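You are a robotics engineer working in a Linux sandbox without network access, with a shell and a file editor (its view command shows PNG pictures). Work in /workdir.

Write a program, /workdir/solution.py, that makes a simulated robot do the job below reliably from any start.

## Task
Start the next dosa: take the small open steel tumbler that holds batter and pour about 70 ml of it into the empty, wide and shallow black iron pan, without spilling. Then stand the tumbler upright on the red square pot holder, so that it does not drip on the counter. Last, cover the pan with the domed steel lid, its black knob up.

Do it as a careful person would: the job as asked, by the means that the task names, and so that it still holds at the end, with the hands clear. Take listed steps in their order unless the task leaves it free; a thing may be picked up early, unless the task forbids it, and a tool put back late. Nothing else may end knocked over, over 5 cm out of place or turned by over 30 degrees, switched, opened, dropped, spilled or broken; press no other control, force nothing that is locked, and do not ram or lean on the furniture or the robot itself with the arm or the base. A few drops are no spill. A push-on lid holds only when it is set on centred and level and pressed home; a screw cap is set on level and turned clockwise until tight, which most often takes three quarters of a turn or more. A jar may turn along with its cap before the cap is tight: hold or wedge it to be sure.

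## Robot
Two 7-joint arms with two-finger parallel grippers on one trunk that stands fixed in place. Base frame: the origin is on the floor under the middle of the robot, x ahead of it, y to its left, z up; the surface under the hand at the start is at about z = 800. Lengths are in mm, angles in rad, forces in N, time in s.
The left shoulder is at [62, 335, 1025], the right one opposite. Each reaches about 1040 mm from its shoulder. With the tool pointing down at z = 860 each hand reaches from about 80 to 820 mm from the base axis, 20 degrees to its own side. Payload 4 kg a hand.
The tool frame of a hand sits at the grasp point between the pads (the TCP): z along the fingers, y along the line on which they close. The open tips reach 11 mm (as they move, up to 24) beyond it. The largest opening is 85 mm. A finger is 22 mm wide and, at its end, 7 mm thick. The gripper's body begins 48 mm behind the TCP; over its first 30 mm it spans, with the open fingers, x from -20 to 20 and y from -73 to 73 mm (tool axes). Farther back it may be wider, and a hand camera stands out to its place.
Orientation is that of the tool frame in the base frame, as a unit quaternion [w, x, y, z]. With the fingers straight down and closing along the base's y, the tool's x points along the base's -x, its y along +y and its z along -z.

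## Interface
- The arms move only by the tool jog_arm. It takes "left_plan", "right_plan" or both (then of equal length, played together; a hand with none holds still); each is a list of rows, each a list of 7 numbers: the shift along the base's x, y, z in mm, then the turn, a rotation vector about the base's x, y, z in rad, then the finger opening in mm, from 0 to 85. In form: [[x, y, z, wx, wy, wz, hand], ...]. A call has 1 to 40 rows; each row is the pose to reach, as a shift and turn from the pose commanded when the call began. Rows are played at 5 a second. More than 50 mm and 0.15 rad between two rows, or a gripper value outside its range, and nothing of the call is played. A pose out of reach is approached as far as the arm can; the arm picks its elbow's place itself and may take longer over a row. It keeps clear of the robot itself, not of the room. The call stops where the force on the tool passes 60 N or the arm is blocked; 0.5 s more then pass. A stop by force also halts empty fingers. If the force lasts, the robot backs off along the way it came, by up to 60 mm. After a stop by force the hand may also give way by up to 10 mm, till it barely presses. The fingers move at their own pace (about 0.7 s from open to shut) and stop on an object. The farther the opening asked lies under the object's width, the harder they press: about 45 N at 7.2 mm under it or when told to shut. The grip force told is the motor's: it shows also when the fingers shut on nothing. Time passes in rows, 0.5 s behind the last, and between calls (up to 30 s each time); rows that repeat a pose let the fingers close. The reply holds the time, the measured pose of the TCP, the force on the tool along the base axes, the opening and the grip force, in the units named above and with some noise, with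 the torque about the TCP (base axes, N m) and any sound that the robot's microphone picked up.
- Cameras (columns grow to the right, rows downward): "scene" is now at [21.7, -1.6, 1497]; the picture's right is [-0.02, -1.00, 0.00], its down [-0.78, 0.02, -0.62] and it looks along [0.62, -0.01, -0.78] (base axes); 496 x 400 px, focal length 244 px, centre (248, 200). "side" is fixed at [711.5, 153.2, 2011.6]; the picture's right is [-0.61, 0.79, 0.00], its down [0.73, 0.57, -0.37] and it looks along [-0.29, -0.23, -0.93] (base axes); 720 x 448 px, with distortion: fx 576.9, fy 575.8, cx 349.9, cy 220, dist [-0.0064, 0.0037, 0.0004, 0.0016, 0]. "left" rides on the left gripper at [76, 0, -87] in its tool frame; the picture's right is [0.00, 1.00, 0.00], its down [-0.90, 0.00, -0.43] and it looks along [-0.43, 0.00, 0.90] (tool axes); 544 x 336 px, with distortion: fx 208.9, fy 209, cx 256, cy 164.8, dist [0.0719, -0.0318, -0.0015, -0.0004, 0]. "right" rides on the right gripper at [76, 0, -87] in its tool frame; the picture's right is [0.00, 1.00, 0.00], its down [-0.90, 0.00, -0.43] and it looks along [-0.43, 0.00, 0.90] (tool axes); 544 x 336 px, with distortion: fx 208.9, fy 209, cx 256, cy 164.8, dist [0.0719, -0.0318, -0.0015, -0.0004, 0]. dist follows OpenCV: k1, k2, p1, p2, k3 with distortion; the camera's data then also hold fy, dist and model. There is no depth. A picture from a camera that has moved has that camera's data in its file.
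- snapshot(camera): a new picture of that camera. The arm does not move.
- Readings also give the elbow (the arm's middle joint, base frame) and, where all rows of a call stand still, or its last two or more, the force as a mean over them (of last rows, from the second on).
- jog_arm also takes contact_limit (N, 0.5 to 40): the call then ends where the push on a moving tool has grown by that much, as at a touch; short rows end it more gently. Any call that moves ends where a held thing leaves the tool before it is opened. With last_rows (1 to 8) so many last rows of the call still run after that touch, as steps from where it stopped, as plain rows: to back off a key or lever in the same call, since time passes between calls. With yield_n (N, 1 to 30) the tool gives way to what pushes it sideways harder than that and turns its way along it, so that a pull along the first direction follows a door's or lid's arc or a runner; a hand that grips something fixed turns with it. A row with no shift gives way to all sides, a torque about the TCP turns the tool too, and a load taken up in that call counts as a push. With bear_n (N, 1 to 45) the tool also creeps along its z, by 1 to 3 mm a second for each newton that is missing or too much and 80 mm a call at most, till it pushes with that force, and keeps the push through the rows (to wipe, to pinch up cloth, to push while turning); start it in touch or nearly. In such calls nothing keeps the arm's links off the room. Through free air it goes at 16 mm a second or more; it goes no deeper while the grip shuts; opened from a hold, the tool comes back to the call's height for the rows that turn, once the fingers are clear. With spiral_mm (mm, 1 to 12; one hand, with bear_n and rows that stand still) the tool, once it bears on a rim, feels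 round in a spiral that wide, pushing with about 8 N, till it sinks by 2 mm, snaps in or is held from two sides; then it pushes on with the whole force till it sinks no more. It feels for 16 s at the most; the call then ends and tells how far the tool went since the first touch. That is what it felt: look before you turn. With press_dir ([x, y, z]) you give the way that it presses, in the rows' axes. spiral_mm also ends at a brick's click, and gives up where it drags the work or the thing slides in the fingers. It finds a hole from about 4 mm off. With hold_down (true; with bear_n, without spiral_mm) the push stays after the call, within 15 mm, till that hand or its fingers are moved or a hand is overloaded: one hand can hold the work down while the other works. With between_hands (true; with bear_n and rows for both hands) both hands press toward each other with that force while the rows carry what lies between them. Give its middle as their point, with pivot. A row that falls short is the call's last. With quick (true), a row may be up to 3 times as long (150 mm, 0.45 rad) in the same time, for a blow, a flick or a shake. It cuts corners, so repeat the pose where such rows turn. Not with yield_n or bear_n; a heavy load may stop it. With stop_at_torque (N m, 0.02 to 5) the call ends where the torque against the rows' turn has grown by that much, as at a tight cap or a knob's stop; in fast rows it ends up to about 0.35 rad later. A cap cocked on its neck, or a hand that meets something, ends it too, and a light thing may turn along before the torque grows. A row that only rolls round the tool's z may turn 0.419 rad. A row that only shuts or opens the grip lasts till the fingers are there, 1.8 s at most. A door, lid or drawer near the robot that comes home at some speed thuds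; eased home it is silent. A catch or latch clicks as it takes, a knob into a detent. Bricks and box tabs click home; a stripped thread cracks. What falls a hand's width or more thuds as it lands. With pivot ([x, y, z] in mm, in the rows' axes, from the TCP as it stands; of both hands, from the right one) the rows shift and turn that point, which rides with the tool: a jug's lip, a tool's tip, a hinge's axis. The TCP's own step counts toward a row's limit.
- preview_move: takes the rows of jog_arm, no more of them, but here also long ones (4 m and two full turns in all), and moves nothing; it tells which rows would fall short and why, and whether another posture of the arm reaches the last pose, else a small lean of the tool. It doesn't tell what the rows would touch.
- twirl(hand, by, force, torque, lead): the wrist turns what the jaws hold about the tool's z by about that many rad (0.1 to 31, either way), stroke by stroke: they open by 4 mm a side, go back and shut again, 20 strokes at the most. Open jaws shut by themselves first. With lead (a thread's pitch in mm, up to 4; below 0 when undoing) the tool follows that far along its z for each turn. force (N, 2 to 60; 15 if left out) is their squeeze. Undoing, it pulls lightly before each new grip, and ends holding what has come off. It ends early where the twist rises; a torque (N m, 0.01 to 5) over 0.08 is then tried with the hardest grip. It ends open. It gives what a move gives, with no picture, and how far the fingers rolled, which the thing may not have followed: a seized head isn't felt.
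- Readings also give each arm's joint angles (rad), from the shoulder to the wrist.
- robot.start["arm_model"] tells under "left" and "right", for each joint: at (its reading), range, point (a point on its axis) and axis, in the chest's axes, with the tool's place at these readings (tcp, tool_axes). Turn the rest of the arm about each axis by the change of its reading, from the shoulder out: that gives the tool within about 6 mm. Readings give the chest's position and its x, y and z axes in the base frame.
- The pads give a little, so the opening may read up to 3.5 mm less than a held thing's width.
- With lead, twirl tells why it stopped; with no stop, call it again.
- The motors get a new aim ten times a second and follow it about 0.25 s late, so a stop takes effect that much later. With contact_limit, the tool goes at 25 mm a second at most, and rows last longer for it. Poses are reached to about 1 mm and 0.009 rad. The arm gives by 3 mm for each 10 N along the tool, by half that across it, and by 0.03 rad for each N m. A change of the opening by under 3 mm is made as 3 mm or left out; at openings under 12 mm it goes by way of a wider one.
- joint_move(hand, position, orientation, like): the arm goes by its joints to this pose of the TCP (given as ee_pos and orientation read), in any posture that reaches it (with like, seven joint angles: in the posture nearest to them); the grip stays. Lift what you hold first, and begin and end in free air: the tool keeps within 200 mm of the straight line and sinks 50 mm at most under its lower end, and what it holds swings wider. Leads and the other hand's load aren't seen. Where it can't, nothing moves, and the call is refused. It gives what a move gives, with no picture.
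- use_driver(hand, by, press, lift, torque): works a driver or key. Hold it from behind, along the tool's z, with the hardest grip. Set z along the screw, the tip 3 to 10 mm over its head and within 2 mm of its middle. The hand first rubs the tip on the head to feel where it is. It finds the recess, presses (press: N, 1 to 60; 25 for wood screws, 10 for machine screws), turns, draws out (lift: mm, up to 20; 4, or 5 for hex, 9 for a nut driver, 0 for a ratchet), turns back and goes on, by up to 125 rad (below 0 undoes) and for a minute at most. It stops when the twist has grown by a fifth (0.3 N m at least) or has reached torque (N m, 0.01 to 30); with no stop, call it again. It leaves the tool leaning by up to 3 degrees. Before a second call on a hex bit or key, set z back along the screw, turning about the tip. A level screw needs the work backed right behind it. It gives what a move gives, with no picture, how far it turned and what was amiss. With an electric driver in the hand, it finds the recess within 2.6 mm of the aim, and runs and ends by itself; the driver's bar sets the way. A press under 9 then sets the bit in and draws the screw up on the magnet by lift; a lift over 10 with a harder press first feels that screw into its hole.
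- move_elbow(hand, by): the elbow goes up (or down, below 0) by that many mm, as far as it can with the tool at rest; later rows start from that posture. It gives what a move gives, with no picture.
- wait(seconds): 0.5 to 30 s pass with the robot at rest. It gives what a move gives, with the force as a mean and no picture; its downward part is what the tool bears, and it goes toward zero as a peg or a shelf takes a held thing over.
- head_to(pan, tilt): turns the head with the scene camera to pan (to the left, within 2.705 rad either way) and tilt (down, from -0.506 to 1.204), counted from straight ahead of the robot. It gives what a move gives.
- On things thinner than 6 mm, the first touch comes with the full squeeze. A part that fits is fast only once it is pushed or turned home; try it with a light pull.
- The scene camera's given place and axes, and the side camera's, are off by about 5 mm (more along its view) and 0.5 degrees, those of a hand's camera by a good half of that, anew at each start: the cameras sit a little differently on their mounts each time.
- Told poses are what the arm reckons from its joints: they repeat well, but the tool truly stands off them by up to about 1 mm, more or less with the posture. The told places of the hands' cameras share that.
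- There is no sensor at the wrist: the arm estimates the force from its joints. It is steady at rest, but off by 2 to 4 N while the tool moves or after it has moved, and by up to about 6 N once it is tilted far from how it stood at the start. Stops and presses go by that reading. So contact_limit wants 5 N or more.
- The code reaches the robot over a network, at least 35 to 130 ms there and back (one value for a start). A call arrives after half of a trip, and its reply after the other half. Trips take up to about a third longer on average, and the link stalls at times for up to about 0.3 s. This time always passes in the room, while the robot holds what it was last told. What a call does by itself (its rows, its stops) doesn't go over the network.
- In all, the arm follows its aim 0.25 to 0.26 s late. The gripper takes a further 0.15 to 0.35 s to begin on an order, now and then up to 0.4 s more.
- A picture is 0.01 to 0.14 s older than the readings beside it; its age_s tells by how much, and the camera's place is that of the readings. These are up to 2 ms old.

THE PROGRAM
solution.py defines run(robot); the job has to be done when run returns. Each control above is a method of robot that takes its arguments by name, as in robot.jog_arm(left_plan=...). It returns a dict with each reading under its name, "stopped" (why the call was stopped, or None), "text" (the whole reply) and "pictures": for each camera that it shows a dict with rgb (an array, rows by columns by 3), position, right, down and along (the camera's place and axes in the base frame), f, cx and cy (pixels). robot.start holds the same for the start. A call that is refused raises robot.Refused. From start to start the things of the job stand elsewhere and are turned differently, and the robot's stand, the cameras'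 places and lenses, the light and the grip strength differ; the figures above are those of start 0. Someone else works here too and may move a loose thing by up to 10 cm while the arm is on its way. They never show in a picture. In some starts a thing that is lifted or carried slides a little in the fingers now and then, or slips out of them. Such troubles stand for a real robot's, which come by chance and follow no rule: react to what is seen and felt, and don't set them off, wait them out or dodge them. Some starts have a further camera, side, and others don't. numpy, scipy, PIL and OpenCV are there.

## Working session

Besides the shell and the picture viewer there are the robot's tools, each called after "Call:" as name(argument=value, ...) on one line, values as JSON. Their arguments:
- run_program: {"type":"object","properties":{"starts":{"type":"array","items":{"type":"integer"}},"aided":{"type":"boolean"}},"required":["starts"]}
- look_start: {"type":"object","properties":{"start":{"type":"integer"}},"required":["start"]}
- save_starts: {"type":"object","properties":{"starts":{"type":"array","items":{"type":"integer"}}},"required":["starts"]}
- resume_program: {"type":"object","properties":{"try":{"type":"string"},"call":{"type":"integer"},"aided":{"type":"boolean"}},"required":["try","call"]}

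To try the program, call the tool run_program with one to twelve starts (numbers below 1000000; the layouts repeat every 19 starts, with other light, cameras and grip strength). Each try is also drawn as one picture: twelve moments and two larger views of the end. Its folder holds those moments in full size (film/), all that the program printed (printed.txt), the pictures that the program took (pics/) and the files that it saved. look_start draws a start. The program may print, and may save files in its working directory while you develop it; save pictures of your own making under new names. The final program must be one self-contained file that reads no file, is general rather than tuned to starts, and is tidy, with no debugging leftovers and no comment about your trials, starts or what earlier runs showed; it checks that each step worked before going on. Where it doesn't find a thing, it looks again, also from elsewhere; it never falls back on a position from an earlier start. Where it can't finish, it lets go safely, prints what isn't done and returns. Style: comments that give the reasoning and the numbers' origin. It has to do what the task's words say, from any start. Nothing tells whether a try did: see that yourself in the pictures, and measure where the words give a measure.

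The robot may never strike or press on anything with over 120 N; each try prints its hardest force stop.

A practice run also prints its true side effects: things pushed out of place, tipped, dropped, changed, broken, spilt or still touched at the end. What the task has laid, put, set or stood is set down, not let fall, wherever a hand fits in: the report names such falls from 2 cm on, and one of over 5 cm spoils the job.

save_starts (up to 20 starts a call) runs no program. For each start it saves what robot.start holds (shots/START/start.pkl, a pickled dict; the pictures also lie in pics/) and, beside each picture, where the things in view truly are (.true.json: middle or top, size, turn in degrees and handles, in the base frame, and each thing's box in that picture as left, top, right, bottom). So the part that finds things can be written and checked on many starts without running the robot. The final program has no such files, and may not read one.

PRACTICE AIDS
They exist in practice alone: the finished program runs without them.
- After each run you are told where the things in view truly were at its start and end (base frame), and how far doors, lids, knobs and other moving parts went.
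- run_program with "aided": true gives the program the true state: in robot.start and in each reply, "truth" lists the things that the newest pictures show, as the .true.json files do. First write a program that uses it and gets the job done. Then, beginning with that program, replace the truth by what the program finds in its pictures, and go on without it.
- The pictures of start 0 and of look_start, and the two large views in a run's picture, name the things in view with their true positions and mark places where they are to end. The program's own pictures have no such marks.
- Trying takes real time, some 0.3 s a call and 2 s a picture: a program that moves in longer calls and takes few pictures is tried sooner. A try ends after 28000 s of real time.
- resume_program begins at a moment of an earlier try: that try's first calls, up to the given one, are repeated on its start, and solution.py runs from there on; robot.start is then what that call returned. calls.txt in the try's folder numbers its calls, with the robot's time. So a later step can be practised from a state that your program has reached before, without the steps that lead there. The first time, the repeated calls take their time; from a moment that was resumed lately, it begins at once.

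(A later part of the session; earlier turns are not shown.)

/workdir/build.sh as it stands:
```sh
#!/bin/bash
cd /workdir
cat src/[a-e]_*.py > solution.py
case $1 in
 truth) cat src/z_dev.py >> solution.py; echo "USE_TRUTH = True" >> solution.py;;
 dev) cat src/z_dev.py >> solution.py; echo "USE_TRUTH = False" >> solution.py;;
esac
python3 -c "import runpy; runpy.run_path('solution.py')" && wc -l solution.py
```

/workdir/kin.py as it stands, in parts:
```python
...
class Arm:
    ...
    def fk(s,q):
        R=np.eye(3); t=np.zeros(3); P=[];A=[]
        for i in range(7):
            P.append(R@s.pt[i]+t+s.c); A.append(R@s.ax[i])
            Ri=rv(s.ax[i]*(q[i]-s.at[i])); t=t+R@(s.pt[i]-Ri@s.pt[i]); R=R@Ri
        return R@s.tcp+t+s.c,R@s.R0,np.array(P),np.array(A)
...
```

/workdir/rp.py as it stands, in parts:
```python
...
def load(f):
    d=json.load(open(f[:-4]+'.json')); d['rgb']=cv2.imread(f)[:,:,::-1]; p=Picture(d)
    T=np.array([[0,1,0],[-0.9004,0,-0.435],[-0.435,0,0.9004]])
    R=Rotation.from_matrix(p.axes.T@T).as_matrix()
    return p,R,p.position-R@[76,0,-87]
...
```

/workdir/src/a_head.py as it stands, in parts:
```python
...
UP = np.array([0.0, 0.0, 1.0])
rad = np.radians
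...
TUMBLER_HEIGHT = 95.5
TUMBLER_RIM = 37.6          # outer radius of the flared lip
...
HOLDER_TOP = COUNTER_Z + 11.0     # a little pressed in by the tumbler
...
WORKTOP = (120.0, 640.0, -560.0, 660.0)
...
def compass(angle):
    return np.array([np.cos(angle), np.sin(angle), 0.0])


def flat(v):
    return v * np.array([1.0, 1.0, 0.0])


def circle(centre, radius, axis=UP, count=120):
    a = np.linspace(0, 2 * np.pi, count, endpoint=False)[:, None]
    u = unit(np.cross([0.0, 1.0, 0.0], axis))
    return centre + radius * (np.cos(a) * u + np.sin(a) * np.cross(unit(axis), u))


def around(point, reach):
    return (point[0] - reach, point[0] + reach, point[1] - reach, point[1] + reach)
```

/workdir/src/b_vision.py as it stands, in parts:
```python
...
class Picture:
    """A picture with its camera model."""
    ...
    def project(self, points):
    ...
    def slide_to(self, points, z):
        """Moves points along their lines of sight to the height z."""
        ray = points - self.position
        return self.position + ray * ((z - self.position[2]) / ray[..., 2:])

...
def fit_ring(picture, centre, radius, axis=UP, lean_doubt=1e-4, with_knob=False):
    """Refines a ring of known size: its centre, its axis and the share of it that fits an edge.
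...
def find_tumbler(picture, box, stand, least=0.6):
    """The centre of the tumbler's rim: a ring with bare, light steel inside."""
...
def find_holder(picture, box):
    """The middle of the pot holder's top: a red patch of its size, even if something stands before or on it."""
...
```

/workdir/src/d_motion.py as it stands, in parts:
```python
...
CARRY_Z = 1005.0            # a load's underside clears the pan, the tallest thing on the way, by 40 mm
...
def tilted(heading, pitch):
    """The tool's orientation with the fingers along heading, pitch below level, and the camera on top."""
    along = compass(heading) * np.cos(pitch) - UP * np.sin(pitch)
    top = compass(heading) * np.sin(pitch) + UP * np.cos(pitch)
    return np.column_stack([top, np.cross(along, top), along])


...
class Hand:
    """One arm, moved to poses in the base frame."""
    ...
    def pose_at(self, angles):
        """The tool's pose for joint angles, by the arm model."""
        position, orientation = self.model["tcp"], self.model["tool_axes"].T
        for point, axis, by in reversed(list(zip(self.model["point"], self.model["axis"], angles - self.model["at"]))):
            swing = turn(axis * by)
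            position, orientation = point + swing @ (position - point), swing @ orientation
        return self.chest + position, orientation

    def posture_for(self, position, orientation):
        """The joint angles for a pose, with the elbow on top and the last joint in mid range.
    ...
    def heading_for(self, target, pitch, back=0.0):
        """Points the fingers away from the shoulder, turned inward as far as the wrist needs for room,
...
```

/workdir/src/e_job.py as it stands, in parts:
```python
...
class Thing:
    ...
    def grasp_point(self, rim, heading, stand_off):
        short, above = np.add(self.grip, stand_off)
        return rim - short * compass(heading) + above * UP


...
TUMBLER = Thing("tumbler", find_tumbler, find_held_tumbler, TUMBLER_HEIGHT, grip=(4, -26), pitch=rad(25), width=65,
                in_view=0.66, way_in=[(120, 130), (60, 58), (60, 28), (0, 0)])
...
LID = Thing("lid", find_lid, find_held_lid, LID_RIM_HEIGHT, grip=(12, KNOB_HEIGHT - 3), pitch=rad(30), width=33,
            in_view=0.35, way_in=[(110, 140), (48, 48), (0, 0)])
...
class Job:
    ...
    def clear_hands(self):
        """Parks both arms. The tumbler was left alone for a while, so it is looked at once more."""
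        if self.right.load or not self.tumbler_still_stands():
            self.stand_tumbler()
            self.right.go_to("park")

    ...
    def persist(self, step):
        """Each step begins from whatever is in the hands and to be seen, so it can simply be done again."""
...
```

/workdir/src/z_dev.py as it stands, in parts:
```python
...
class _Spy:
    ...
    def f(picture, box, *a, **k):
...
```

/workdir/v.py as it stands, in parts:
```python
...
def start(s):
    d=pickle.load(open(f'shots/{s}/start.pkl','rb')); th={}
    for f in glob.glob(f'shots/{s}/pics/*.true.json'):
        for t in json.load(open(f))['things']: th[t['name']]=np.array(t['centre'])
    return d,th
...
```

```bash
cd /workdir && echo == 163; grep -nE "find pot|stand_tumbler|set_down|held|lower" runs/041_start163/log.txt | sed -n 18,50p | cut -c1-190; echo == 175; grep -E "held|ml$|pour \[|Trying|Poured" runs/041_start175/log.txt | cut -c1-120
```

```text
== 163
95:   held [26.2  2.8 -6.2] [0.1 0.2] share 0.91 rim z 1131.4
97:   find pot holder [15.1 31.3 -0.5]
98:   #71 t139 r follow/move/carry/stand_tumbler [ 442  473 1073] q [ 1.   0.8 -0.2  1.1  0.8  0.2 -0.6] ez 1304 gap 65.7  
100:   find pot holder [14.4 31.5 -0.5]
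101:   #73 t141 r follow/move/carry/stand_tumbler [443 472 926] q [ 1.3  1.   0.3  1.2  0.5 -0.3 -0.7] ez 1241 gap 65.7  
103:   find pot holder None
105:   held [25.7  2.5 -5.7] [0.1 0.2] share 0.97 rim z 951.8
106:   #76 t144 r follow/move/carry/set_down [442 473 910] q [ 1.3  1.1  0.4  1.2  0.5 -0.3 -0.8] ez 1228 gap 65.7  
107:   #77 t149 r lower/_l/set_down/stand_tumbler [443 474 879] q [ 1.3  1.1  0.4  1.2  0.4 -0.3 -0.8] ez 1206 gap 65.7  
108:   #78 t150 r lower/_l/set_down/stand_tumbler [442 473 879] q [ 1.3  1.1  0.4  1.2  0.5 -0.3 -0.8] ez 1208 gap 65.7  
109:   lower 38.0 went 30.9 True
111:   held [26.3  2.6 -5.8] [0.1 0.2] share 0.93 rim z 905.6
112:   #80 t152 r grip/release/set_down/stand_tumbler [442 473 879] q [ 1.3  1.1  0.4  1.2  0.5 -0.3 -0.8] ez 1208 gap 85.2  
113:   #81 t154 r follow/move/release/set_down [416 418 908] q [ 1.4  1.   0.5  1.5  0.4 -0.5 -0.7] ez 1258 gap 85.2  
114:   #82 t155 r follow/move/release/set_down [417 419 937] q [ 1.4  0.9  0.4  1.5  0.4 -0.4 -0.7] ez 1278 gap 85.2  
115:   #83 t158 r follow/move/release/set_down [ 389  365 1010] q [ 1.4  0.7  0.4  1.7  0.5 -0.4 -0.7] ez 1347 gap 85.2  
117:   find pot holder [ 9.7 10.6 -0.5]
135:   held [-44.4  -4.   40.2] [-0.1 -0.2] share 0.61 rim z 1006.8
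138:   held [-44.3  -4.   40.1] [-0.1 -0.2] share 0.60 rim z 1006.5
142:   held [-43.7  -2.9  40.8] [-0.1 -0.2] share 0.58 rim z 1037.2
145:   held [-43.8  -3.3  40.7] [-0.1 -0.2] share 0.64 rim z 1006.7
146:   #108 t216 l follow/move/carry/set_down [ 772  -74 1050] q [ 0.7  0.7  0.3  1.4  1.8 -0.2 -1.9] ez 1344 gap 33.2  
147:   #109 t222 l lower/_l/set_down/cover_pan [ 771  -74 1019] q [ 0.4  0.8 -0.3  1.4  1.9  0.1 -1.8] ez 1332 gap 33.2 stopped in row 25 (left hand): the force on the tool changed by as muc
148:   lower 38.0 went 30.6 True
150:   held [-42.9  -3.3  41.9] [-0.1 -0.2] share 0.65 rim z 961.1
151:   #111 t224 l grip/release/set_down/cover_pan [ 772  -74 1019] q [ 0.4  0.8 -0.2  1.4  1.8  0.1 -1.7] ez 1333 gap 53.3  
152:   #112 t226 l follow/move/release/set_down [ 731  -51 1068] q [ 0.4  0.6 -0.2  1.5  1.6  0.1 -1.5] ez 1375 gap 53.3  
153:   #113 t229 l follow/move/release/set_down [ 677  -20 1158] q [ 0.1  0.4 -0.7  1.5  1.1  0.3 -0.9] ez 1409 gap 85.2  
158:   find pot holder None
159:   find pot holder None
160:   find pot holder None
161:   find pot holder [11.7 34.1 -0.5]
163:   find pot holder None
== 175
   #1 t8 l go_to/locate/take_tumbler/pour [ 345  617 1315] q [-0.8 -0.2  0.   1.4 -0.   1.3  0. ] ez 1437 gap 85.2  
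   #2 t16 r go_to/locate/take_tumbler/pour [ 344 -618 1315] q [-0.7 -0.2  0.   1.4  0.   1.3  0. ] ez 1437 gap 85.2  
   #7 t31 r close_in/grasp/take_tumbler/pour [ 402 -152  999] q [-0.3  0.4 -0.   2.2  2.  -1.3 -0.5] ez 1405 gap 85.2  
   #15 t41 r grip/grasp/take_tumbler/pour [416 -35 870] q [-0.1  0.8 -0.2  2.2  1.5 -1.  -0.1] ez 1310 gap 64.5  
   level_on_far_wall 98.3 ml
   held [19.3 -0.1 -2.1] [-10.1   0.4] share 0.84 rim z 1090.2
   #23 t54 r follow/move/approach/pour [ 771 -124 1080] q [ 0.3  0.6  0.1  1.8  0.2 -0.5 -0.2] ez 1383 gap 65.5  
   #24 t55 r follow/move/approach/pour [ 770 -124 1056] q [ 0.3  0.6  0.1  1.8  0.2 -0.6 -0.2] ez 1373 gap 65.5  
   held [19.7  0.1 -2.4] [-10.1   0.4] share 0.95 rim z 1075.5
   held [19.6  0.  -2.2] [-10.1   0.4] share 0.94 rim z 940.3
   held [19.4  0.1 -1.8] [-10.1   0.4] share 0.91 rim z 897.9
Trying again, since the tumbler had slid in the fingers and needs a new grip.
   #40 t90 r go_to/locate/take_tumbler/pour [ 502 -241 1214] q [-0.3 -0.2 -0.   1.9  2.2 -0.9 -1.9] ez 1441 gap 85.2  
   #41 t99 r go_to/locate/take_tumbler/pour [ 345 -618 1315] q [-0.8 -0.2  0.   1.4  0.   1.2 -0. ] ez 1436 gap 85.2  
   #46 t114 r close_in/grasp/take_tumbler/pour [ 405 -153 1000] q [-0.3  0.4 -0.   2.2  2.  -1.3 -0.5] ez 1405 gap 85.2 
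   #54 t125 r grip/grasp/take_tumbler/pour [418 -35 870] q [-0.1  0.8 -0.2  2.2  1.5 -1.  -0.1] ez 1311 gap 64.5  
   level_on_far_wall 97.6 ml
   held [38.   0.1 -7.2] [-4.3  0.1] share 0.91 rim z 1109.3
   #60 t136 r follow/move/approach/pour [ 770 -124 1061] q [ 0.3  0.5  0.2  1.8  0.4 -0.4 -0.4] ez 1383 gap 62.5  
   #61 t138 r follow/move/approach/pour [ 770 -124 1036] q [ 0.4  0.6  0.2  1.8  0.3 -0.5 -0.3] ez 1373 gap 62.5  
   held [43.   0.  -5.9] [-6.3  0.1] share 1.00 rim z 1078.8
   held [49.1  0.3 -5.1] [-8.3  0.1] share 0.99 rim z 945.7
   held [49.1  0.1 -5.1] [-8.3  0.1] share 0.96 rim z 898.4
Trying again, since the tumbler had slid in the fingers and needs a new grip.
   #77 t172 r go_to/locate/take_tumbler/pour [ 502 -242 1215] q [-0.2 -0.2  0.   1.9  2.2 -0.9 -1.9] ez 1441 gap 85.2  
   #78 t181 r go_to/locate/take_tumbler/pour [ 345 -618 1315] q [-0.8 -0.2  0.   1.4  0.   1.2  0. ] ez 1436 gap 85.2  
   #83 t196 r close_in/grasp/take_tumbler/pour [ 403 -154  999] q [-0.3  0.4 -0.   2.2  2.  -1.3 -0.5] ez 1405 gap 85.2 
   #91 t206 r grip/grasp/take_tumbler/pour [417 -37 869] q [-0.1  0.8 -0.2  2.2  1.5 -1.  -0.1] ez 1310 gap 64.5  
   level_on_far_wall 98.3 ml
   held [27.5  0.4 -8.4] [-0.1 -0.1] share 0.88 rim z 1100.5
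   #97 t217 r follow/move/approach/pour [ 768 -122 1071] q [ 0.3  0.5  0.1  1.7  0.6 -0.3 -0.6] ez 1391 gap 63.5  
   #98 t218 r follow/move/approach/pour [ 769 -123 1046] q [ 0.4  0.6  0.2  1.7  0.5 -0.3 -0.5] ez 1382 gap 63.5  
   held [34.9  0.2 -8. ] [-3.2 -0.1] share 1.00 rim z 1080.6
   level_on_far_wall 101.6 ml
   level_by_outline 100.1 ml
   pour [59.  73.6]
   held [34.6  0.9 -8.2] [-3.2 -0.1] share 0.91 rim z 1059.2
   #104 t229 r follow/move/steady/pour [ 765 -135 1039] q [ 0.8  0.6  0.5  1.4  0.7  0.4 -0.2] ez 1361 gap 63.5  
   held [34.1  1.3 -7.7] [-3.2 -0.1] share 0.85 rim z 1045.2
   #107 t239 r follow/move/steady/pour [ 766 -127 1037] q [ 0.8  0.8  0.5  1.3  0.8  0.7 -0. ] ez 1328 gap 63.5  
   held [33.9  1.2 -7.5] [-3.2 -0.1] share 0.81 rim z 1044.8
   #109 t241 r follow/move/steady/pour [ 767 -128 1037] q [ 0.8  0.8  0.5  1.3  0.8  0.7 -0. ] ez 1326 gap 63.5  
   held [33.8  1.  -7.4] [-3.2 -0.1] share 0.82 rim z 1044.5
   #111 t242 r follow/move/steady/pour [ 766 -127 1038] q [ 0.8  0.8  0.5  1.3  0.8  0.7 -0. ] ez 1328 gap 63.5  
   held [33.8  1.4 -7.6] [-3.2 -0.1] share 0.83 rim z 1045.8
   #113 t244 r follow/move/steady/pour [ 766 -128 1037] q [ 0.8  0.8  0.5  1.3  0.8  0.7 -0. ] ez 1327 gap 63.5  
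   held [34.   1.2 -7.6] [-3.2 -0.1] share 0.84 rim z 1044.4
   #115 t245 r follow/move/steady/pour [ 767 -128 1037] q [ 0.8  0.8  0.5  1.3  0.8  0.7 -0. ] ez 1326 gap 63.5  
   held [34.8  0.1 -7.7] [-3.2 -0.1] share 0.78 rim z 1075.0
   level_on_far_wall 35.7 ml
   level_by_outline 40.5 ml
   pour [73.6 76.6]
   held [40.7  1.3 -8.6] [-1.6 -0.1] share 0.89 rim z 1045.7
   #122 t263 r follow/move/steady/pour [ 763 -136 1031] q [ 0.8  0.7  0.4  1.3  0.8  0.7 -0.1] ez 1337 gap 62.5  
   held [40.2  1.3 -8.4] [-1.6 -0.1] share 0.85 rim z 1045.0
   #125 t268 r follow/move/steady/pour [ 763 -132 1039] q [ 0.8  0.8  0.4  1.2  0.8  0.8 -0. ] ez 1322 gap 62.5  
   held [40.2  1.8 -8.7] [-1.6 -0.1] share 0.82 rim z 1046.0
   #127 t270 r follow/move/steady/pour [ 763 -132 1038] q [ 0.8  0.8  0.4  1.2  0.8  0.8 -0. ] ez 1321 gap 62.5  
   held [40.3  1.6 -8.9] [-1.6 -0.1] share 0.83 rim z 1045.4
   #129 t272 r follow/move/steady/pour [ 763 -132 1038] q [ 0.8  0.8  0.4  1.2  0.8  0.8 -0. ] ez 1321 gap 62.5  
   held [40.2  1.8 -8.6] [-1.6 -0.1] share 0.86 rim z 1045.4
   #131 t274 r follow/move/steady/pour [ 764 -132 1038] q [ 0.8  0.8  0.5  1.2  0.8  0.8 -0. ] ez 1321 gap 62.5  
   held [40.5  2.  -8.8] [-1.6 -0.1] share 0.88 rim z 1045.9
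   #133 t275 r follow/move/steady/pour [ 763 -132 1039] q [ 0.8  0.8  0.4  1.2  0.8  0.8 -0. ] ez 1322 gap 62.5  
   held [46.4  0.5 -7.8] [-1.6 -0.1] share 0.86 rim z 1079.3
   level_on_far_wall 23.6 ml
   level_by_outline 35.8 ml
Poured about 70 ml.
   held [46.9 -0.3 -8.5] [-1.6 -0.1] share 0.84 rim z 1131.7
   held [55.1 -0.3 -8.4] [-4.5 -0.1] share 1.00 rim z 958.7
   held [55.3 -0.1 -8.2] [-4.5 -0.1] share 1.00 rim z 909.4
   held [-45.4  -2.9  40.7] [-0.1  0.2] share 0.57 rim z 1007.1
   held [-45.5  -2.8  40.8] [-0.1  0.2] share 0.59 rim z 1006.8
   held [-45.1  -2.4  41. ] [-0.1  0.2] share 0.60 rim z 1037.0
   held [-45.4  -3.   41.1] [-0.1  0.2] share 0.63 rim z 1006.4
   held [-44.3  -2.7  42.2] [-0.1  0.2] share 0.65 rim z 959.9
```

```bash
cd /workdir && cat t59.py | head -20; cat > t62.py <<'E'
from t59 import *
import re,sys,glob
from kin import Arm
st=pickle.load(open('shots/0/start.pkl','rb'))
A={'l':Arm(st,'left'),'r':Arm(st,'right')}
def path(a,q0,q1):
    F=[a.fk(q0+(q1-q0)*f) for f in np.linspace(0,1,41)]
    P=np.array([f[0] for f in F]); W=np.array([f[2][5] for f in F]); E=np.array([f[2][3] for f in F])
    d=P[-1]-P[0]; t=np.clip((P-P[0])@d/max(1,d@d),0,1); dev=np.linalg.norm(P-P[0]-t[:,None]*d,axis=1).max()
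    return 'dev %3.0f sink %3.0f tcpz %4.0f wristz %4.0f maxx %3.0f dq %.1f'%(dev,min(P[0,2],P[-1,2])-P[:,2].min(),P[:,2].min(),W[:,2].min(),P[:,0].max(),np.abs(q1-q0).max())
if __name__=='__main__':
  for d in sys.argv[1:]:
    last={}; tl=0; print(d)
    for l in open(d+'/log.txt'):
        m=re.match(r'   #(\d+) t(\d+) (\w) (\S+) .*? q \[(.*?)\]',l)
        if not m: continue
        q=np.array(m[5].split(),float); h=m[3]
        if m[4].split('/')[0] in('go_to','close_in','look_at') and h in last: print('  ',m[1],h,m[4][:28].ljust(28),path(A[h],last[h],q),'dt',int(m[2])-tl)
        last[h]=q; tl=int(m[2])
E
python3 t62.py runs/041_start164 runs/041_start174 runs/041_start176 runs/037_start161
```

```text
import numpy as np, pickle, runpy
from kin import Arm
S=runpy.run_path('solution.py'); globals().update({k:v for k,v in S.items() if not k.startswith('__')})
np.set_printoptions(precision=2,suppress=True,linewidth=200)
st=pickle.load(open('shots/0/start.pkl','rb'))
class Rb: start=st
A=Arm(st,'right'); H=Hand(Rb,'right')
def manifold(p,R,q,n=40,d=.12):
    q,e,ea,P=A.ik(p,R,q,80,up=False); out=[]
    for sgn in (1,-1):
        x=q.copy(); prev=None; o=[]
        for i in range(n):
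            pp,RR,P,Ax=A.fk(x); J=np.vstack([np.cross(Ax,pp-P).T/300,Ax.T]); v=np.linalg.svd(J)[2][-1]
            if prev is None: v*=sgn
            elif v@prev<0: v=-v
            prev=v; x,e,ea,P=A.ik(p,R,x+d*v,8,up=False)
            if e>2 or ea>.02: break
            o.append((x.copy(),P[3][2]))
        out=o[::-1] if sgn==1 else out+o
    return out
runs/041_start164
   6 r go_to/close_in/grasp/take_tu dev 252 sink   0 tcpz 1226 wristz 1396 maxx 588 dq 2.2 dt 10
   7 r close_in/grasp/take_tumbler/ dev  39 sink   0 tcpz 1022 wristz 1143 maxx 492 dq 1.4 dt 4
   87 r go_to/locate/take_lid/cover_ dev  54 sink   0 tcpz 1091 wristz 1228 maxx 492 dq 1.0 dt 4
   88 r go_to/locate/take_lid/cover_ dev   0 sink   0 tcpz 1230 wristz 1397 maxx 492 dq 0.0 dt 0
   89 r go_to/locate/take_lid/cover_ dev 267 sink   0 tcpz 1230 wristz 1397 maxx 587 dq 2.2 dt 8
   92 l go_to/close_in/grasp/take_li dev 259 sink   0 tcpz 1230 wristz 1397 maxx 581 dq 2.2 dt 9
   93 l close_in/grasp/take_lid/cove dev  36 sink   0 tcpz  990 wristz 1143 maxx 501 dq 1.2 dt 4
   117 l go_to/tumbler_still_stands/c dev 112 sink   0 tcpz 1153 wristz 1313 maxx 684 dq 1.2 dt 4
   118 l go_to/tumbler_still_stands/c dev 233 sink   0 tcpz 1230 wristz 1397 maxx 582 dq 2.2 dt 11
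runs/041_start174
   6 r go_to/close_in/grasp/take_tu dev 259 sink   0 tcpz 1230 wristz 1397 maxx 581 dq 2.2 dt 10
   7 r close_in/grasp/take_tumbler/ dev  19 sink   0 tcpz 1018 wristz 1143 maxx 504 dq 1.4 dt 4
   85 r go_to/locate/take_lid/cover_ dev 117 sink   0 tcpz 1109 wristz 1208 maxx 496 dq 2.0 dt 7
   86 r go_to/locate/take_lid/cover_ dev 251 sink   0 tcpz 1230 wristz 1397 maxx 586 dq 2.2 dt 8
   91 l go_to/close_in/grasp/take_li dev 242 sink   0 tcpz 1230 wristz 1397 maxx 580 dq 2.2 dt 11
   92 l close_in/grasp/take_lid/cove dev  75 sink   0 tcpz 1004 wristz 1144 maxx 510 dq 1.4 dt 5
   116 l go_to/tumbler_still_stands/c dev 112 sink   0 tcpz 1187 wristz 1331 maxx 746 dq 1.3 dt 5
   117 l go_to/tumbler_still_stands/c dev 233 sink   0 tcpz 1230 wristz 1397 maxx 582 dq 2.2 dt 11
runs/041_start176
   6 r go_to/close_in/grasp/take_tu dev 252 sink   0 tcpz 1226 wristz 1396 maxx 588 dq 2.2 dt 9
   7 r close_in/grasp/take_tumbler/ dev  38 sink   0 tcpz  992 wristz 1129 maxx 492 dq 1.4 dt 5
   85 r go_to/locate/take_lid/cover_ dev 159 sink   0 tcpz 1103 wristz 1237 maxx 559 dq 1.5 dt 5
   86 r go_to/locate/take_lid/cover_ dev 251 sink   0 tcpz 1230 wristz 1397 maxx 586 dq 2.2 dt 8
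   89 l go_to/close_in/grasp/take_li dev 233 sink   0 tcpz 1230 wristz 1397 maxx 582 dq 2.2 dt 9
   90 l close_in/grasp/take_lid/cove dev  44 sink   0 tcpz  985 wristz 1143 maxx 501 dq 1.3 dt 4
   114 l go_to/tumbler_still_stands/c dev  60 sink   0 tcpz 1187 wristz 1336 maxx 707 dq 1.2 dt 4
   115 l go_to/tumbler_still_stands/c dev 242 sink   0 tcpz 1230 wristz 1397 maxx 580 dq 2.2 dt 7
runs/037_start161
   6 r go_to/close_in/grasp/take_tu dev  56 sink   0 tcpz 1234 wristz 1395 maxx 515 dq 1.9 dt 7
   7 r close_in/grasp/take_tumbler/ dev 118 sink 113 tcpz  872 wristz 1126 maxx 515 dq 2.3 dt 8
   85 r go_to/locate/take_lid/cover_ dev 159 sink 139 tcpz  996 wristz 1232 maxx 493 dq 2.5 dt 7
   86 r go_to/locate/take_lid/cover_ dev  47 sink   0 tcpz 1215 wristz 1395 maxx 494 dq 1.8 dt 5
   89 l go_to/close_in/grasp/take_li dev  47 sink   0 tcpz 1216 wristz 1395 maxx 493 dq 1.8 dt 7
   90 l close_in/grasp/take_lid/cove dev 116 sink   0 tcpz  998 wristz 1153 maxx 541 dq 1.3 dt 4
   114 l go_to/tumbler_still_stands/c dev  47 sink   0 tcpz 1145 wristz 1307 maxx 738 dq 1.3 dt 5
   115 l go_to/tumbler_still_stands/c dev  46 sink   0 tcpz 1235 wristz 1395 maxx 515 dq 1.8 dt 6
```

```bash
cd /workdir && ls runs/041_start163/*scene*; grep -h "find pot holder" runs/041_*/log.txt runs/039_*/log.txt | sort | uniq -c | sort -k1,1nr | head -0; for d in runs/041_* runs/039_*; do echo $d $(grep "find pot holder" $d/log.txt | sed -n '2,5p' | sed 's/   find pot holder//' | tr '\n' ' '); done
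```

```text
runs/041_start163/snap_004_scene_locate-take_tumbler.pkl
runs/041_start163/snap_005_scene_take_tumbler-pour.pkl
runs/041_start163/snap_070_scene_stand_tumbler-persist.pkl
runs/041_start163/snap_072_scene_stand_tumbler-persist.pkl
runs/041_start163/snap_074_scene_stand_tumbler-persist.pkl
runs/041_start163/snap_089_scene_locate-take_lid.pkl
runs/041_start163/snap_118_scene_tumbler_still_stands-clear_hands.pkl
runs/041_start163/snap_120_scene_tumbler_still_stands-clear_hands.pkl
runs/041_start163/snap_122_scene_tumbler_still_stands-clear_hands.pkl
runs/041_start163/snap_124_scene_tumbler_still_stands-clear_hands.pkl
runs/041_start163 [15.1 31.3 -0.5] [14.4 31.5 -0.5] None [ 9.7 10.6 -0.5]
runs/041_start164 [-0.9 -7.3 -0.5] [-0.7 -7. -0.5] None [ -6.4 -11.2 -0.5]
runs/041_start165 [ -2. -13.3 -0.5] [ -1.8 -13.1 -0.5] None [ -0.4 -16. -0.5]
runs/041_start166 [-9.8 5.2 -0.5] [-9.1 6.1 -0.5] None [-10.5 1.4 -0.5]
runs/041_start167 None [12.9 -9.3 -0.5] [13.2 -9.6 -0.5] None
runs/041_start169 [-13.8 -7.6 -0.5] [-14. -7.2 -0.5] None [-15.1 -4.5 -0.5]
runs/041_start170 [ 0.7 -21.6 -0.5] [ 0.6 -21.8 -0.5] None [ 2.8 -14.8 -0.5]
runs/041_start171 [-0.6 7.5 -0.5] [-0.7 8. -0.5] None [-0.4 10.6 -0.5]
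runs/041_start172 [-5.1 -4.6 -0.5] [-3.3 -3.7 -0.5] None [-13.8 -7.9 -0.5]
runs/041_start174 [-15. -4.4 -0.5] [-14.6 -3.7 -0.5] None [-8. -9.3 -0.5]
runs/041_start175 None None [-15.5 0.6 -0.5] [-15.3 0.8 -0.5]
runs/041_start176 [-13.7 5. -0.5] [-13.6 5.8 -0.5] None [-12.9 0.5 -0.5]
runs/039_start149 [ -6.7 -10.5 -0.5] [ -7.3 -10.2 -0.5] None [-10.2 -6. -0.5]
runs/039_start154 [10.4 3.6 -0.5] [10.2 3.3 -0.5] None [ 9.1 -9.4 -0.5]
runs/039_start161 [ 5.2 14.9 -0.5] [ 5.2 14.7 -0.5] [-6. 15. -0.5] [-1.8 4.1 -0.5]
runs/039_start162 [ -6.1 -14.8 -0.5] [ -6. -14.8 -0.5] None [ -2.9 -16.2 -0.5]
```

```bash
cd /workdir && cat > t63.py <<'E'
from t59 import *
import cv2
d='runs/041_start163/'
out=[]
for f in ('snap_070_scene_stand_tumbler-persist.pkl','snap_124_scene_tumbler_still_stands-clear_hands.pkl'):
    r=pickle.load(open(d+f,'rb')); p=Picture(r['pictures']['scene'])
    print({k:v for k,v in r['pictures']['scene'].items() if k!='rgb'})
    im=p.rgb.astype(np.uint8)[...,::-1].copy(); im=cv2.resize(im,None,fx=1.6,fy=1.6)
    for t in r['truth']:
        u=(p.project(np.array(t['centre'],float))*1.6).astype(int); cv2.circle(im,tuple(map(int,u)),3,(0,255,0),-1)
    c=find_holder(p,WORKTOP)
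    if c is not None: cv2.circle(im,tuple(map(int,p.project(c)*1.6)),3,(255,255,0),-1)
    out.append(im)
cv2.imwrite('viz/h163.png',np.hstack(out))
E
python3 t63.py
```

```text
{'position': array([  21.8,   -0.1, 1497.1]), 'right': array([-0., -1.,  0.]), 'down': array([-0.78,  0.  , -0.62]), 'along': array([ 0.62, -0.  , -0.78]), 'f': 189.6, 'cx': 248.0, 'cy': 200.0, 'age_s': 0.029}
   find pot holder [447.1 476.3 811. ]
{'position': array([  35.3,   -0.1, 1522.6]), 'right': array([-0., -1.,  0.]), 'down': array([-0.56,  0.  , -0.83]), 'along': array([ 0.83, -0.  , -0.56]), 'f': 189.6, 'cx': 248.0, 'cy': 200.0, 'age_s': 0.021}
   find pot holder [442.72 478.08 811.  ]
```

View /workdir/viz/h163.png

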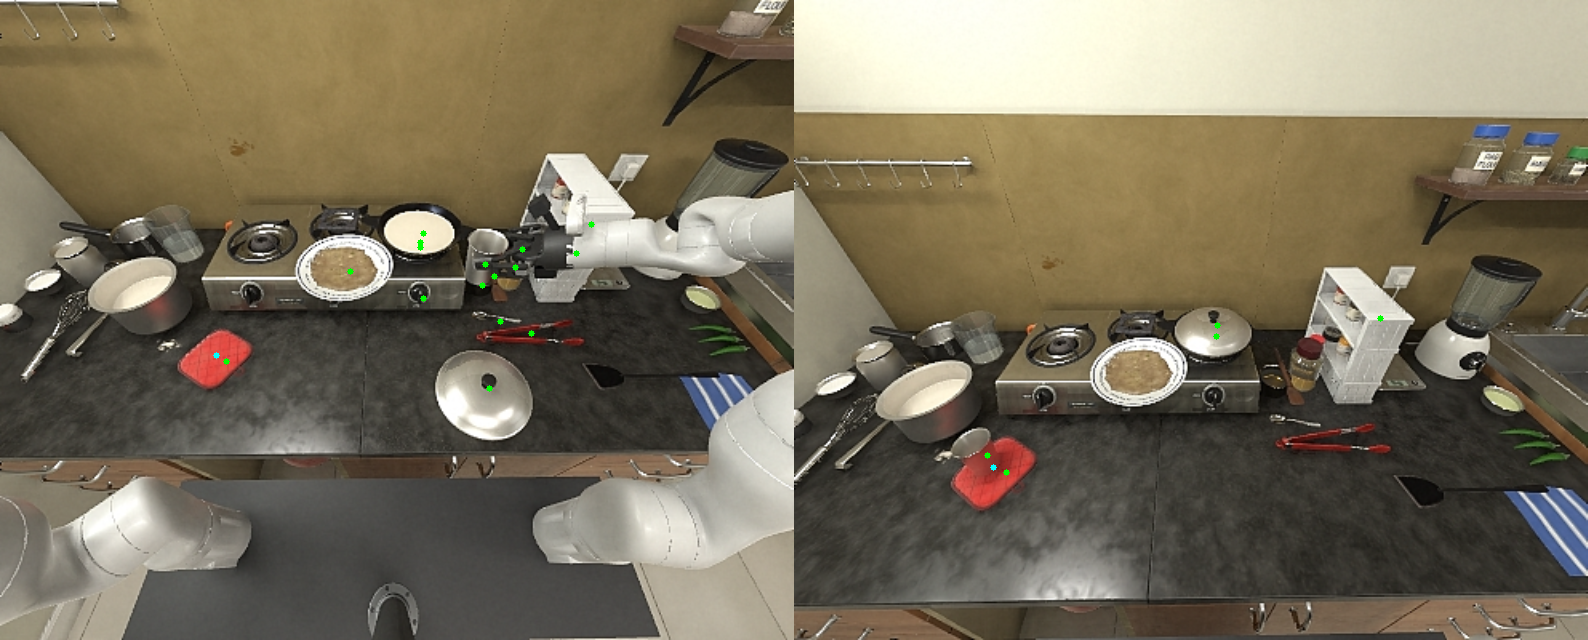

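```bash
cd /workdir && ./build.sh >/dev/null && cat > t64.py <<'E'
from t59 import *
import glob,re,sys
for d in sorted(glob.glob('runs/041_*')+glob.glob('runs/039_*')+glob.glob('runs/03[0-4]_*')):
    fs=sorted(glob.glob(d+'/snap_*_scene_stand_tumbler-persist.pkl'))
    if len(fs)<3: continue
    s=d[-12:]
    p0=pickle.load(open(fs[-3],'rb'))
    tr={t['name']:t for t in p0.get('truth',[])}
    if 'pot holder' not in tr: continue
    H=np.array(tr['pot holder']['centre'],float); h=find_holder(Picture(p0['pictures']['scene']),WORKTOP)
    if h is None: print(s,'None'); continue
    s+=' head %s'%np.round((h-H)[:2])
    for f,foot in zip(fs[-2:],(CARRY_Z,HOLDER_TOP+45)):
        r=pickle.load(open(f,'rb')); p=Picture(r['pictures']['scene']); rim=flat(h)+(foot+TUMBLER_HEIGHT)*UP
        c=find_tumbler(p,around(rim,50),foot)
        if c is None: s+=' | None'; continue
        e=p.slide_to(c,HOLDER_TOP)-p.slide_to(rim,HOLDER_TOP)
        s+=' | %s sh %.2f'%(np.round((h-e-H)[:2]),fit_ring(p,c,TUMBLER_RIM)[2])
    print(s)
E
python3 t64.py
```

```text
039_start149 head [ -7. -11.] | [11.  5.] sh 0.65 | [-1. -1.] sh 0.67
039_start154 head [10.  4.] | [  2. -23.] sh 0.66 | None
039_start161 head [ 5. 15.] | [-4.  8.] sh 0.97 | [-5. 11.] sh 0.90
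039_start162 head [ -6. -15.] | [  2. -11.] sh 0.68 | [ -1. -12.] sh 0.62
041_start163 head [15. 31.] | [ 41. -53.] sh 0.64 | [-4. 29.] sh 0.63
041_start164 head [-1. -7.] | [ 1. -5.] sh 0.91 | [-1. -7.] sh 0.95
041_start165 head [ -2. -13.] | [  9. -16.] sh 0.78 | [  3. -15.] sh 0.72
041_start166 head [-10.   5.] | [-44. -25.] sh 0.76 | [-34. -22.] sh 0.79
041_start167 head [13. -9.] | None | [12.  9.] sh 0.72
041_start169 head [-14.  -8.] | [-8.  8.] sh 0.76 | None
041_start170 head [  1. -22.] | [10. -9.] sh 0.97 | [  4. -11.] sh 0.90
041_start171 head [-1.  8.] | [15. 22.] sh 0.70 | None
041_start172 head [-5. -5.] | [-29. -23.] sh 0.70 | None
041_start174 head [-15.  -4.] | [-16. -25.] sh 0.74 | [-21. -23.] sh 0.76
041_start175 head [-15.   1.] | None | None
041_start176 head [-14.   5.] | None | None
```

```bash
cd /workdir && cat > t65.py <<'E'
from t59 import *
import glob,cv2
rows=[]
for s in (163,170,174):
    d='runs/041_start%d/'%s
    fs=sorted(glob.glob(d+'snap_*_right_*.pkl'))
    pick=[f for f in fs if 'check_batter' in f][:1]+[fs[-3],fs[0]]
    rows.append(np.hstack([np.asarray(pickle.load(open(f,'rb'))['pictures']['right']['rgb'])[...,::-1] for f in pick]))
cv2.imwrite('viz/hv.png',np.vstack(rows))
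E
python3 t65.py
```

```text
(no output)
```

View /workdir/viz/hv.png

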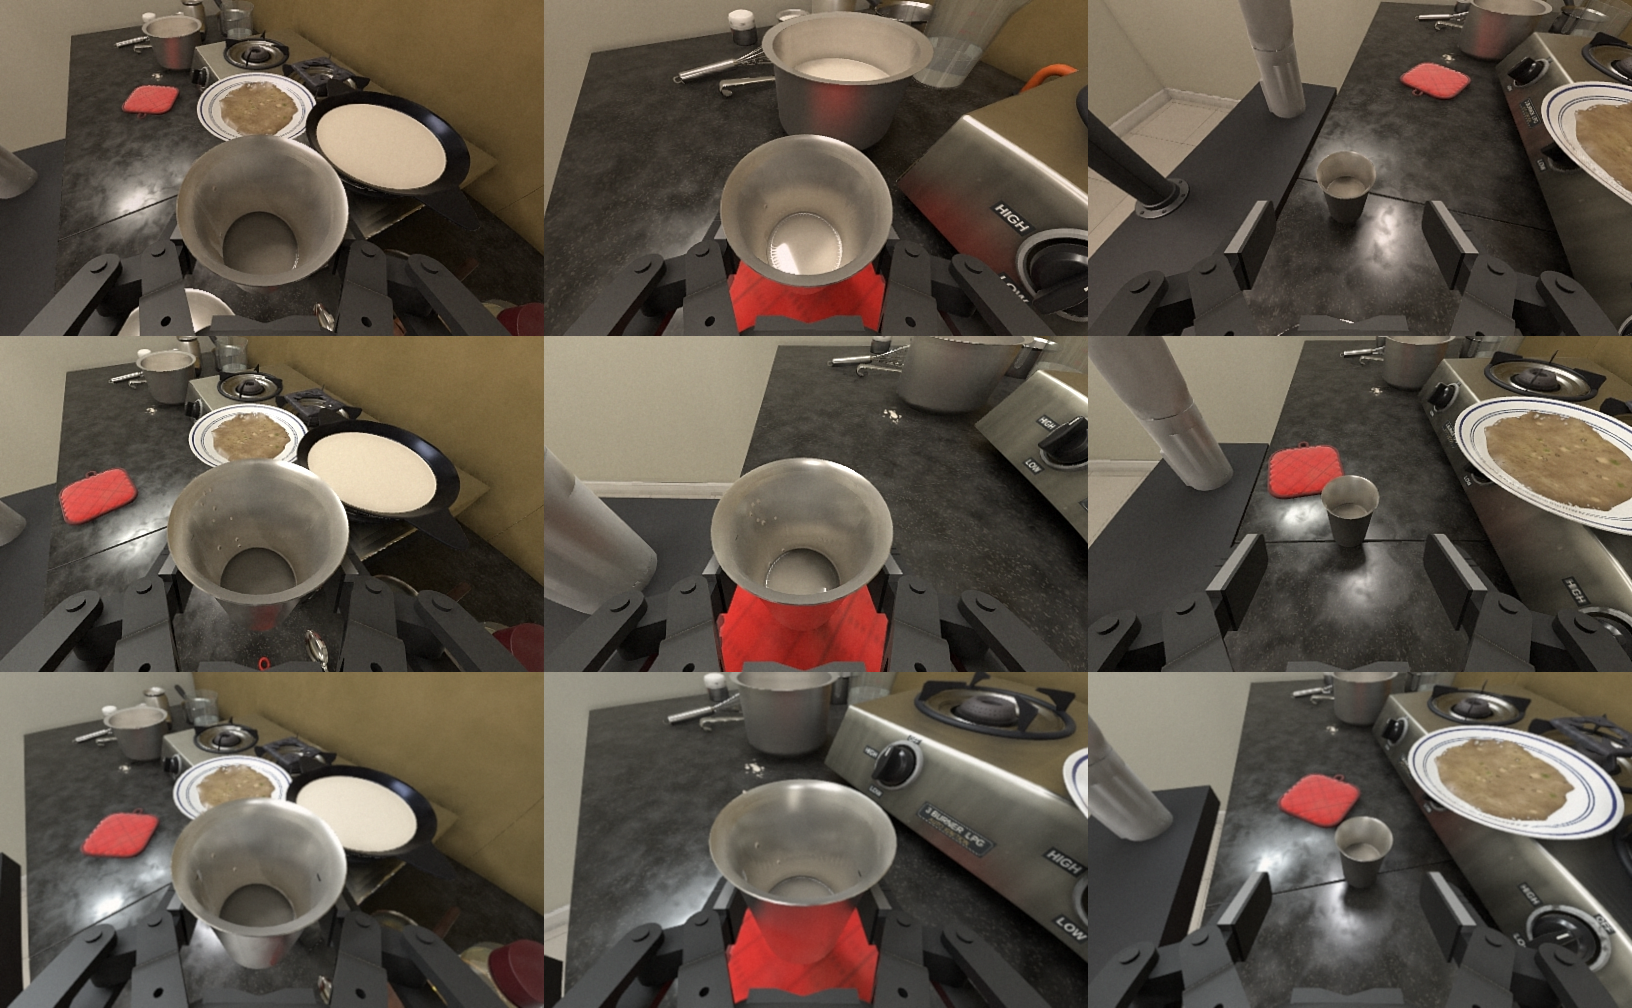

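```bash
cd /workdir && cat > t66.py <<'E'
from t59 import *
import glob,re,sys
E={k:[] for k in ('head','pan','first','mean')}
for d in sorted(glob.glob('runs/0[1-4]*_start*')):
    fs=sorted(glob.glob(d+'/snap_*_scene_stand_tumbler-persist.pkl'))
    if len(fs)<3: continue
    p0=pickle.load(open(fs[-3],'rb'))
    tr={t['name']:t for t in p0.get('truth',[])}
    if 'pot holder' not in tr: continue
    H=np.array(tr['pot holder']['centre'],float); s=d[5:]+' %s'%H[:2]
    g={}
    for k,pat,i in (('head','scene_stand_tumbler-persist',-3),('pan','right_*pan-pour',-1),('first','right_close_in-grasp',0)):
        f=sorted(glob.glob(d+'/snap_*_%s.pkl'%pat))
        if not f: continue
        r=pickle.load(open(f[i],'rb')); p=Picture(r['pictures'][pat[:5]]); h=find_holder(p,WORKTOP)
        s+=' | %s %s'%(k,None if h is None else np.round((h-H)[:2]))
        if h is not None: E[k].append((h-H)[:2]); g[k]=(h-H)[:2]
    if 'head' in g and 'pan' in g: E['mean'].append((g['head']+g['pan'])/2)
    print(s)
for k,v in E.items():
    v=np.array(v); n=np.linalg.norm(v,axis=1); print(k,len(v),'mean',v.mean(0),'sd',v.std(0),'rms %.1f max %.1f'%(np.sqrt((n**2).mean()),n.max()))
E
python3 t66.py | tail -50
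```

```text
013_start14 [449. 251.] | head [-9.  2.] | pan [-15.   5.] | first [-12.  -2.]
013_start16 [453. 326.] | head [4. 0.] | pan [-8. -5.] | first [-3. -3.]
013_start9 [352. 203.] | head [-5. 12.] | pan [2. 5.] | first [-0. -1.]
015_start14 [449. 251.] | head [-9.  2.] | pan [-15.   5.] | first [-12.  -2.]
015_start17 [398. 359.] | head [-18.   4.] | pan None | first [-12. -17.]
015_start18 [294. 296.] | head [  7. -14.] | pan [  3. -12.] | first [  1. -11.]
015_start19 [386. 297.] | head [ 8. 19.] | pan [ 8. 16.] | first [ 6. 14.]
015_start20 [458. 341.] | head [-13.  -1.] | pan [-9. -9.] | first [-11.  -8.]
017_start14 [449. 251.] | head [-9.  2.] | pan [-15.   5.] | first [-12.  -2.]
017_start18 [294. 296.] | head [  8. -14.] | pan [  3. -12.] | first [  1. -11.]
017_start21 [351. 310.] | head [ 10. -14.] | pan [-2. -4.] | first [  1. -12.]
017_start22 [455. 282.] | head [-10.   1.] | pan [-4. -6.] | first [-4. -5.]
017_start23 [399. 425.] | head [-2. -1.] | pan [-11.   5.] | first None
017_start24 [396. 472.] | head [-16.  -2.] | pan [-13.   4.] | first [-13.   3.]
018_start25 [329. 291.] | head [-7. -6.] | pan [  1. -16.] | first [ -3. -14.]
018_start26 [426. 302.] | head [-4.  2.] | pan [-11.   3.] | first [-13.   1.]
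018_start27 [463. 373.] | head [10. 19.] | pan [11.  1.] | first None
018_start28 [352. 203.] | head [ 1. 15.] | pan [-1.  7.] | first [4. 7.]
018_start29 [316. 372.] | head [  8. -12.] | pan [-2. -9.] | first [ -5. -20.]
018_start30 [432. 445.] | head [-2. 11.] | pan [ 3. 10.] | first None
018_start31 [346. 288.] | head [ 4. -7.] | pan [ -4. -15.] | first [ -2. -14.]
018_start32 [361. 373.] | head [ 2. -8.] | pan [ -4. -24.] | first [ -3. -22.]
018_start33 [449. 251.] | head [-2.  3.] | pan [-12.   2.] | first [-11.   2.]
018_start34 [447. 381.] | head [15. -5.] | pan [13. -2.] | first [12. -1.]
018_start35 [452. 326.] | head [-15. -14.] | pan [-7. -4.] | first [ -9. -11.]
018_start36 [398. 359.] | head [-2.  5.] | pan [-14.   2.] | first [-9. -6.]
021_start34 [447. 381.] | head [17. -6.] | pan [12. -1.] | first [12. -1.]
022_start37 [294. 296.] | head [ -1. -17.] | pan [ 1. -9.] | first [  1. -10.]
022_start47 [352. 203.] | head [-3. 17.] | pan [-0. 14.] | first [ 6. 11.]
037_start161 [352. 203.] | head [ 5. 15.] | pan [1. 9.] | first [-1.  5.]
039_start149 [453. 326.] | head [ -7. -11.] | pan [-8.  2.] | first [-12. -11.]
039_start154 [351. 310.] | head [10.  4.] | pan [ 13. -16.] | first [  9. -13.]
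039_start161 [352. 203.] | head [ 5. 15.] | pan [-0. 10.] | first [-2.  5.]
039_start162 [316. 372.] | head [ -6. -15.] | pan [ -6. -12.] | first [ -1. -15.]
041_start163 [432. 445.] | head [15. 31.] | pan [11. 14.] | first [11. 20.]
041_start164 [346. 288.] | head [-1. -7.] | pan [-7. -6.] | first [ -7. -11.]
041_start165 [361. 373.] | head [ -2. -13.] | pan [ -4. -11.] | first [  2. -13.]
041_start166 [449. 251.] | head [-10.   5.] | pan [-10.  -4.] | first [-13.   0.]
041_start167 [447. 381.] | head [13. -9.] | pan [12. -2.] | first [8. 0.]
041_start169 [398. 359.] | head [-14.  -8.] | pan [-14.  -9.] | first [-15.  -7.]
041_start170 [294. 296.] | head [  1. -22.] | pan [-3. -8.] | first [-1. -9.]
041_start171 [386. 297.] | head [-1.  8.] | pan [-2. 19.] | first [-0. 16.]
041_start172 [458. 341.] | head [-5. -5.] | pan [-14. -10.] | first [-15. -13.]
041_start174 [455. 282.] | head [-15.  -4.] | pan [ -6. -10.] | first [ -7. -11.]
041_start175 [399. 425.] | head [-15.   1.] | pan [-12.   2.] | first [-12.  -0.]
041_start176 [396. 472.] | head [-14.   5.] | pan [-16.   3.] | first [-14.   2.]
head 51 mean [-1.6  -0.23] sd [ 9.17 11.34] rms 14.7 max 34.8
pan 50 mean [-3.16 -1.86] sd [8.11 9.66] rms 13.1 max 24.5
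first 48 mean [-3.43 -4.71] sd [7.49 9.58] rms 13.5 max 22.7
mean 50 mean [-2.21 -1.08] sd [7.91 9.88] rms 12.9 max 26.2
```

```bash
cd /workdir && cat > t67.py <<'E'
from t59 import *
import re,glob
from scipy.optimize import minimize
Hs={'l':Hand(Rb,'left'),'r':Hand(Rb,'right')}
def fk(H,Q):
    m=H.model; n=len(Q); out=[]
    for pt0,upto in ((m['tcp'],7),(m['point'][5],5)):
        p=np.tile(pt0,(n,1))
        for i in reversed(range(upto)):
            p=m['point'][i]+Rotation.from_rotvec(m['axis'][i]*(Q[:,i:i+1]-m['at'][i])).apply(p-m['point'][i])
        out.append(p+H.chest)
    return out
f=np.linspace(0,1,17)[:,None]
def stats(h,q0,Q1):
    Q=(q0+(Q1[:,None]-q0)*f).reshape(-1,7); P,W=[x.reshape(len(Q1),-1,3) for x in fk(Hs[h],Q)]
    d=P[:,-1]-P[:,0]; t=np.clip(np.einsum('nkj,nj->nk',P-P[:,:1],d)/np.maximum(1,(d*d).sum(1))[:,None],0,1)
    dev=np.linalg.norm(P-P[:,:1]-t[...,None]*d[:,None],axis=2).max(1)
    return dev,np.minimum(P[:,0,2],P[:,-1,2])-P[...,2].min(1),np.minimum(W[:,0,2],W[:,-1,2])-W[...,2].min(1)
N={'l':[],'r':[]}
for d in glob.glob('runs/041_*')+glob.glob('runs/039_*'):
    seq={'l':[],'r':[]}
    for l in open(d+'/log.txt'):
        m=re.match(r'   #(\d+) t(\d+) (\w) (\S+) .*? q \[(.*?)\]',l)
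        if m: seq[m[3]].append(np.array(m[5].split(),float))
    for h,s in seq.items():
        for i,q in enumerate(s):
            if np.abs(q-[-.25,-.16,0,1.88,2.23,-.92,-1.87]).max()<.15: N[h]+=[s[i-1],s[i+1]]
for h,thing,xs,ys in (('r',TUMBLER,(200,300,400,520),(-160,-60,50,200,300,480)),('l',LID,(220,300,400,480),(-440,-360,-200,-70,30))):
    H=Hs[h]
    for x in xs:
        for y in ys:
            rim=np.array([x,y,800+thing.rim_height]); hd=H.heading_for(rim,thing.pitch,back=thing.way_in[0][0])
            N[h].append(H.posture_for(thing.grasp_point(rim,hd,thing.way_in[0]),tilted(hd,thing.pitch)))
    for spot in ((780,-80),(800,110),(800,335),(380,-255),(380,50),(380,355)):
        spot=np.array([*spot,800.]); hd=H.heading_for(spot,rad(40),back=150)
        N[h].append(H.posture_for(flat(spot)-150*compass(hd)+1150*UP,tilted(hd,rad(40))))
N={h:np.unique(np.round(v,1),axis=0) for h,v in N.items()}
def report(q):
    s=''
    for h in 'rl':
        dev,sink,ws=stats(h,q,N[h]); P,W=fk(Hs[h],q[None])
        s+=' | %s n%d dev max %.0f >190: %d sink %.0f wsink %.0f tcp %s'%(h,len(dev),dev.max(),(dev>190).sum(),sink.max(),ws.max(),np.round(P[0]))
    print(q,s)
def cost(x):
    q=np.insert(x,2,0); c=0
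    for h in 'rl':
        dev,sink,ws=stats(h,q,N[h]); P,W=fk(Hs[h],q[None])
        c+=np.mean((dev/150)**8)+np.mean((sink/15)**2)+(max(0,1200-P[0,2])/10)**2+(max(0,P[0,0]-540)/10)**2
    return c
if __name__=='__main__':
    report(np.array([-.25,-.16,0,1.88,2.23,-.92,-1.87]))
    for x0 in ([-.5,-.18,1.65,1.1,.17,-.93],[0,-.1,1.8,1.5,-.5,-1.2],[.2,-.2,1.8,.5,.3,-.3]):
        r=minimize(cost,x0,method='Nelder-Mead',options=dict(maxfev=500)); q=np.insert(r.x,2,0); report(q)
        p,R=Hs['r'].pose_at(q); print(r.fun,p,'along',R[:,2],'top',R[:,0])
E
OMP_NUM_THREADS=1 python3 t67.py
```

```text
[-0.25 -0.16  0.    1.88  2.23 -0.92 -1.87]  | r n69 dev max 317 >190: 11 sink 6 wsink 0 tcp [ 503. -241. 1216.] | l n59 dev max 268 >190: 9 sink 48 wsink 3 tcp [ 503.  241. 1216.]
[ 0.5  -0.54  0.    2.36  1.33  0.06  2.53]  | r n69 dev max 148 >190: 0 sink 7 wsink 0 tcp [ 409. -161. 1226.] | l n59 dev max 131 >190: 0 sink 12 wsink 0 tcp [ 409.  161. 1226.]
0.07336055498898765 [ 408.66 -161.   1225.81] along [ 0.87  0.41 -0.26] top [ 0.11 -0.69 -0.71]
[-0.02 -0.32  0.    2.2   1.06 -0.31 -8.56]  | r n69 dev max 166 >190: 0 sink 2 wsink 0 tcp [ 522. -255. 1284.] | l n59 dev max 139 >190: 0 sink 23 wsink 10 tcp [ 522.  255. 1284.]
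0.18263745377265433 [ 522.07 -254.73 1283.93] along [ 0.96  0.25 -0.15] top [ 0.28 -0.92  0.29]
[ 0.5  -0.72  0.    2.51  1.46  0.17  1.52]  | r n69 dev max 157 >190: 0 sink 8 wsink 0 tcp [ 370. -216. 1202.] | l n59 dev max 127 >190: 0 sink 9 wsink 0 tcp [ 370.  216. 1202.]
0.08759008461991183 [ 370.22 -216.24 1202.24] along [ 0.92  0.32 -0.23] top [-0.26  0.04 -0.97]
```

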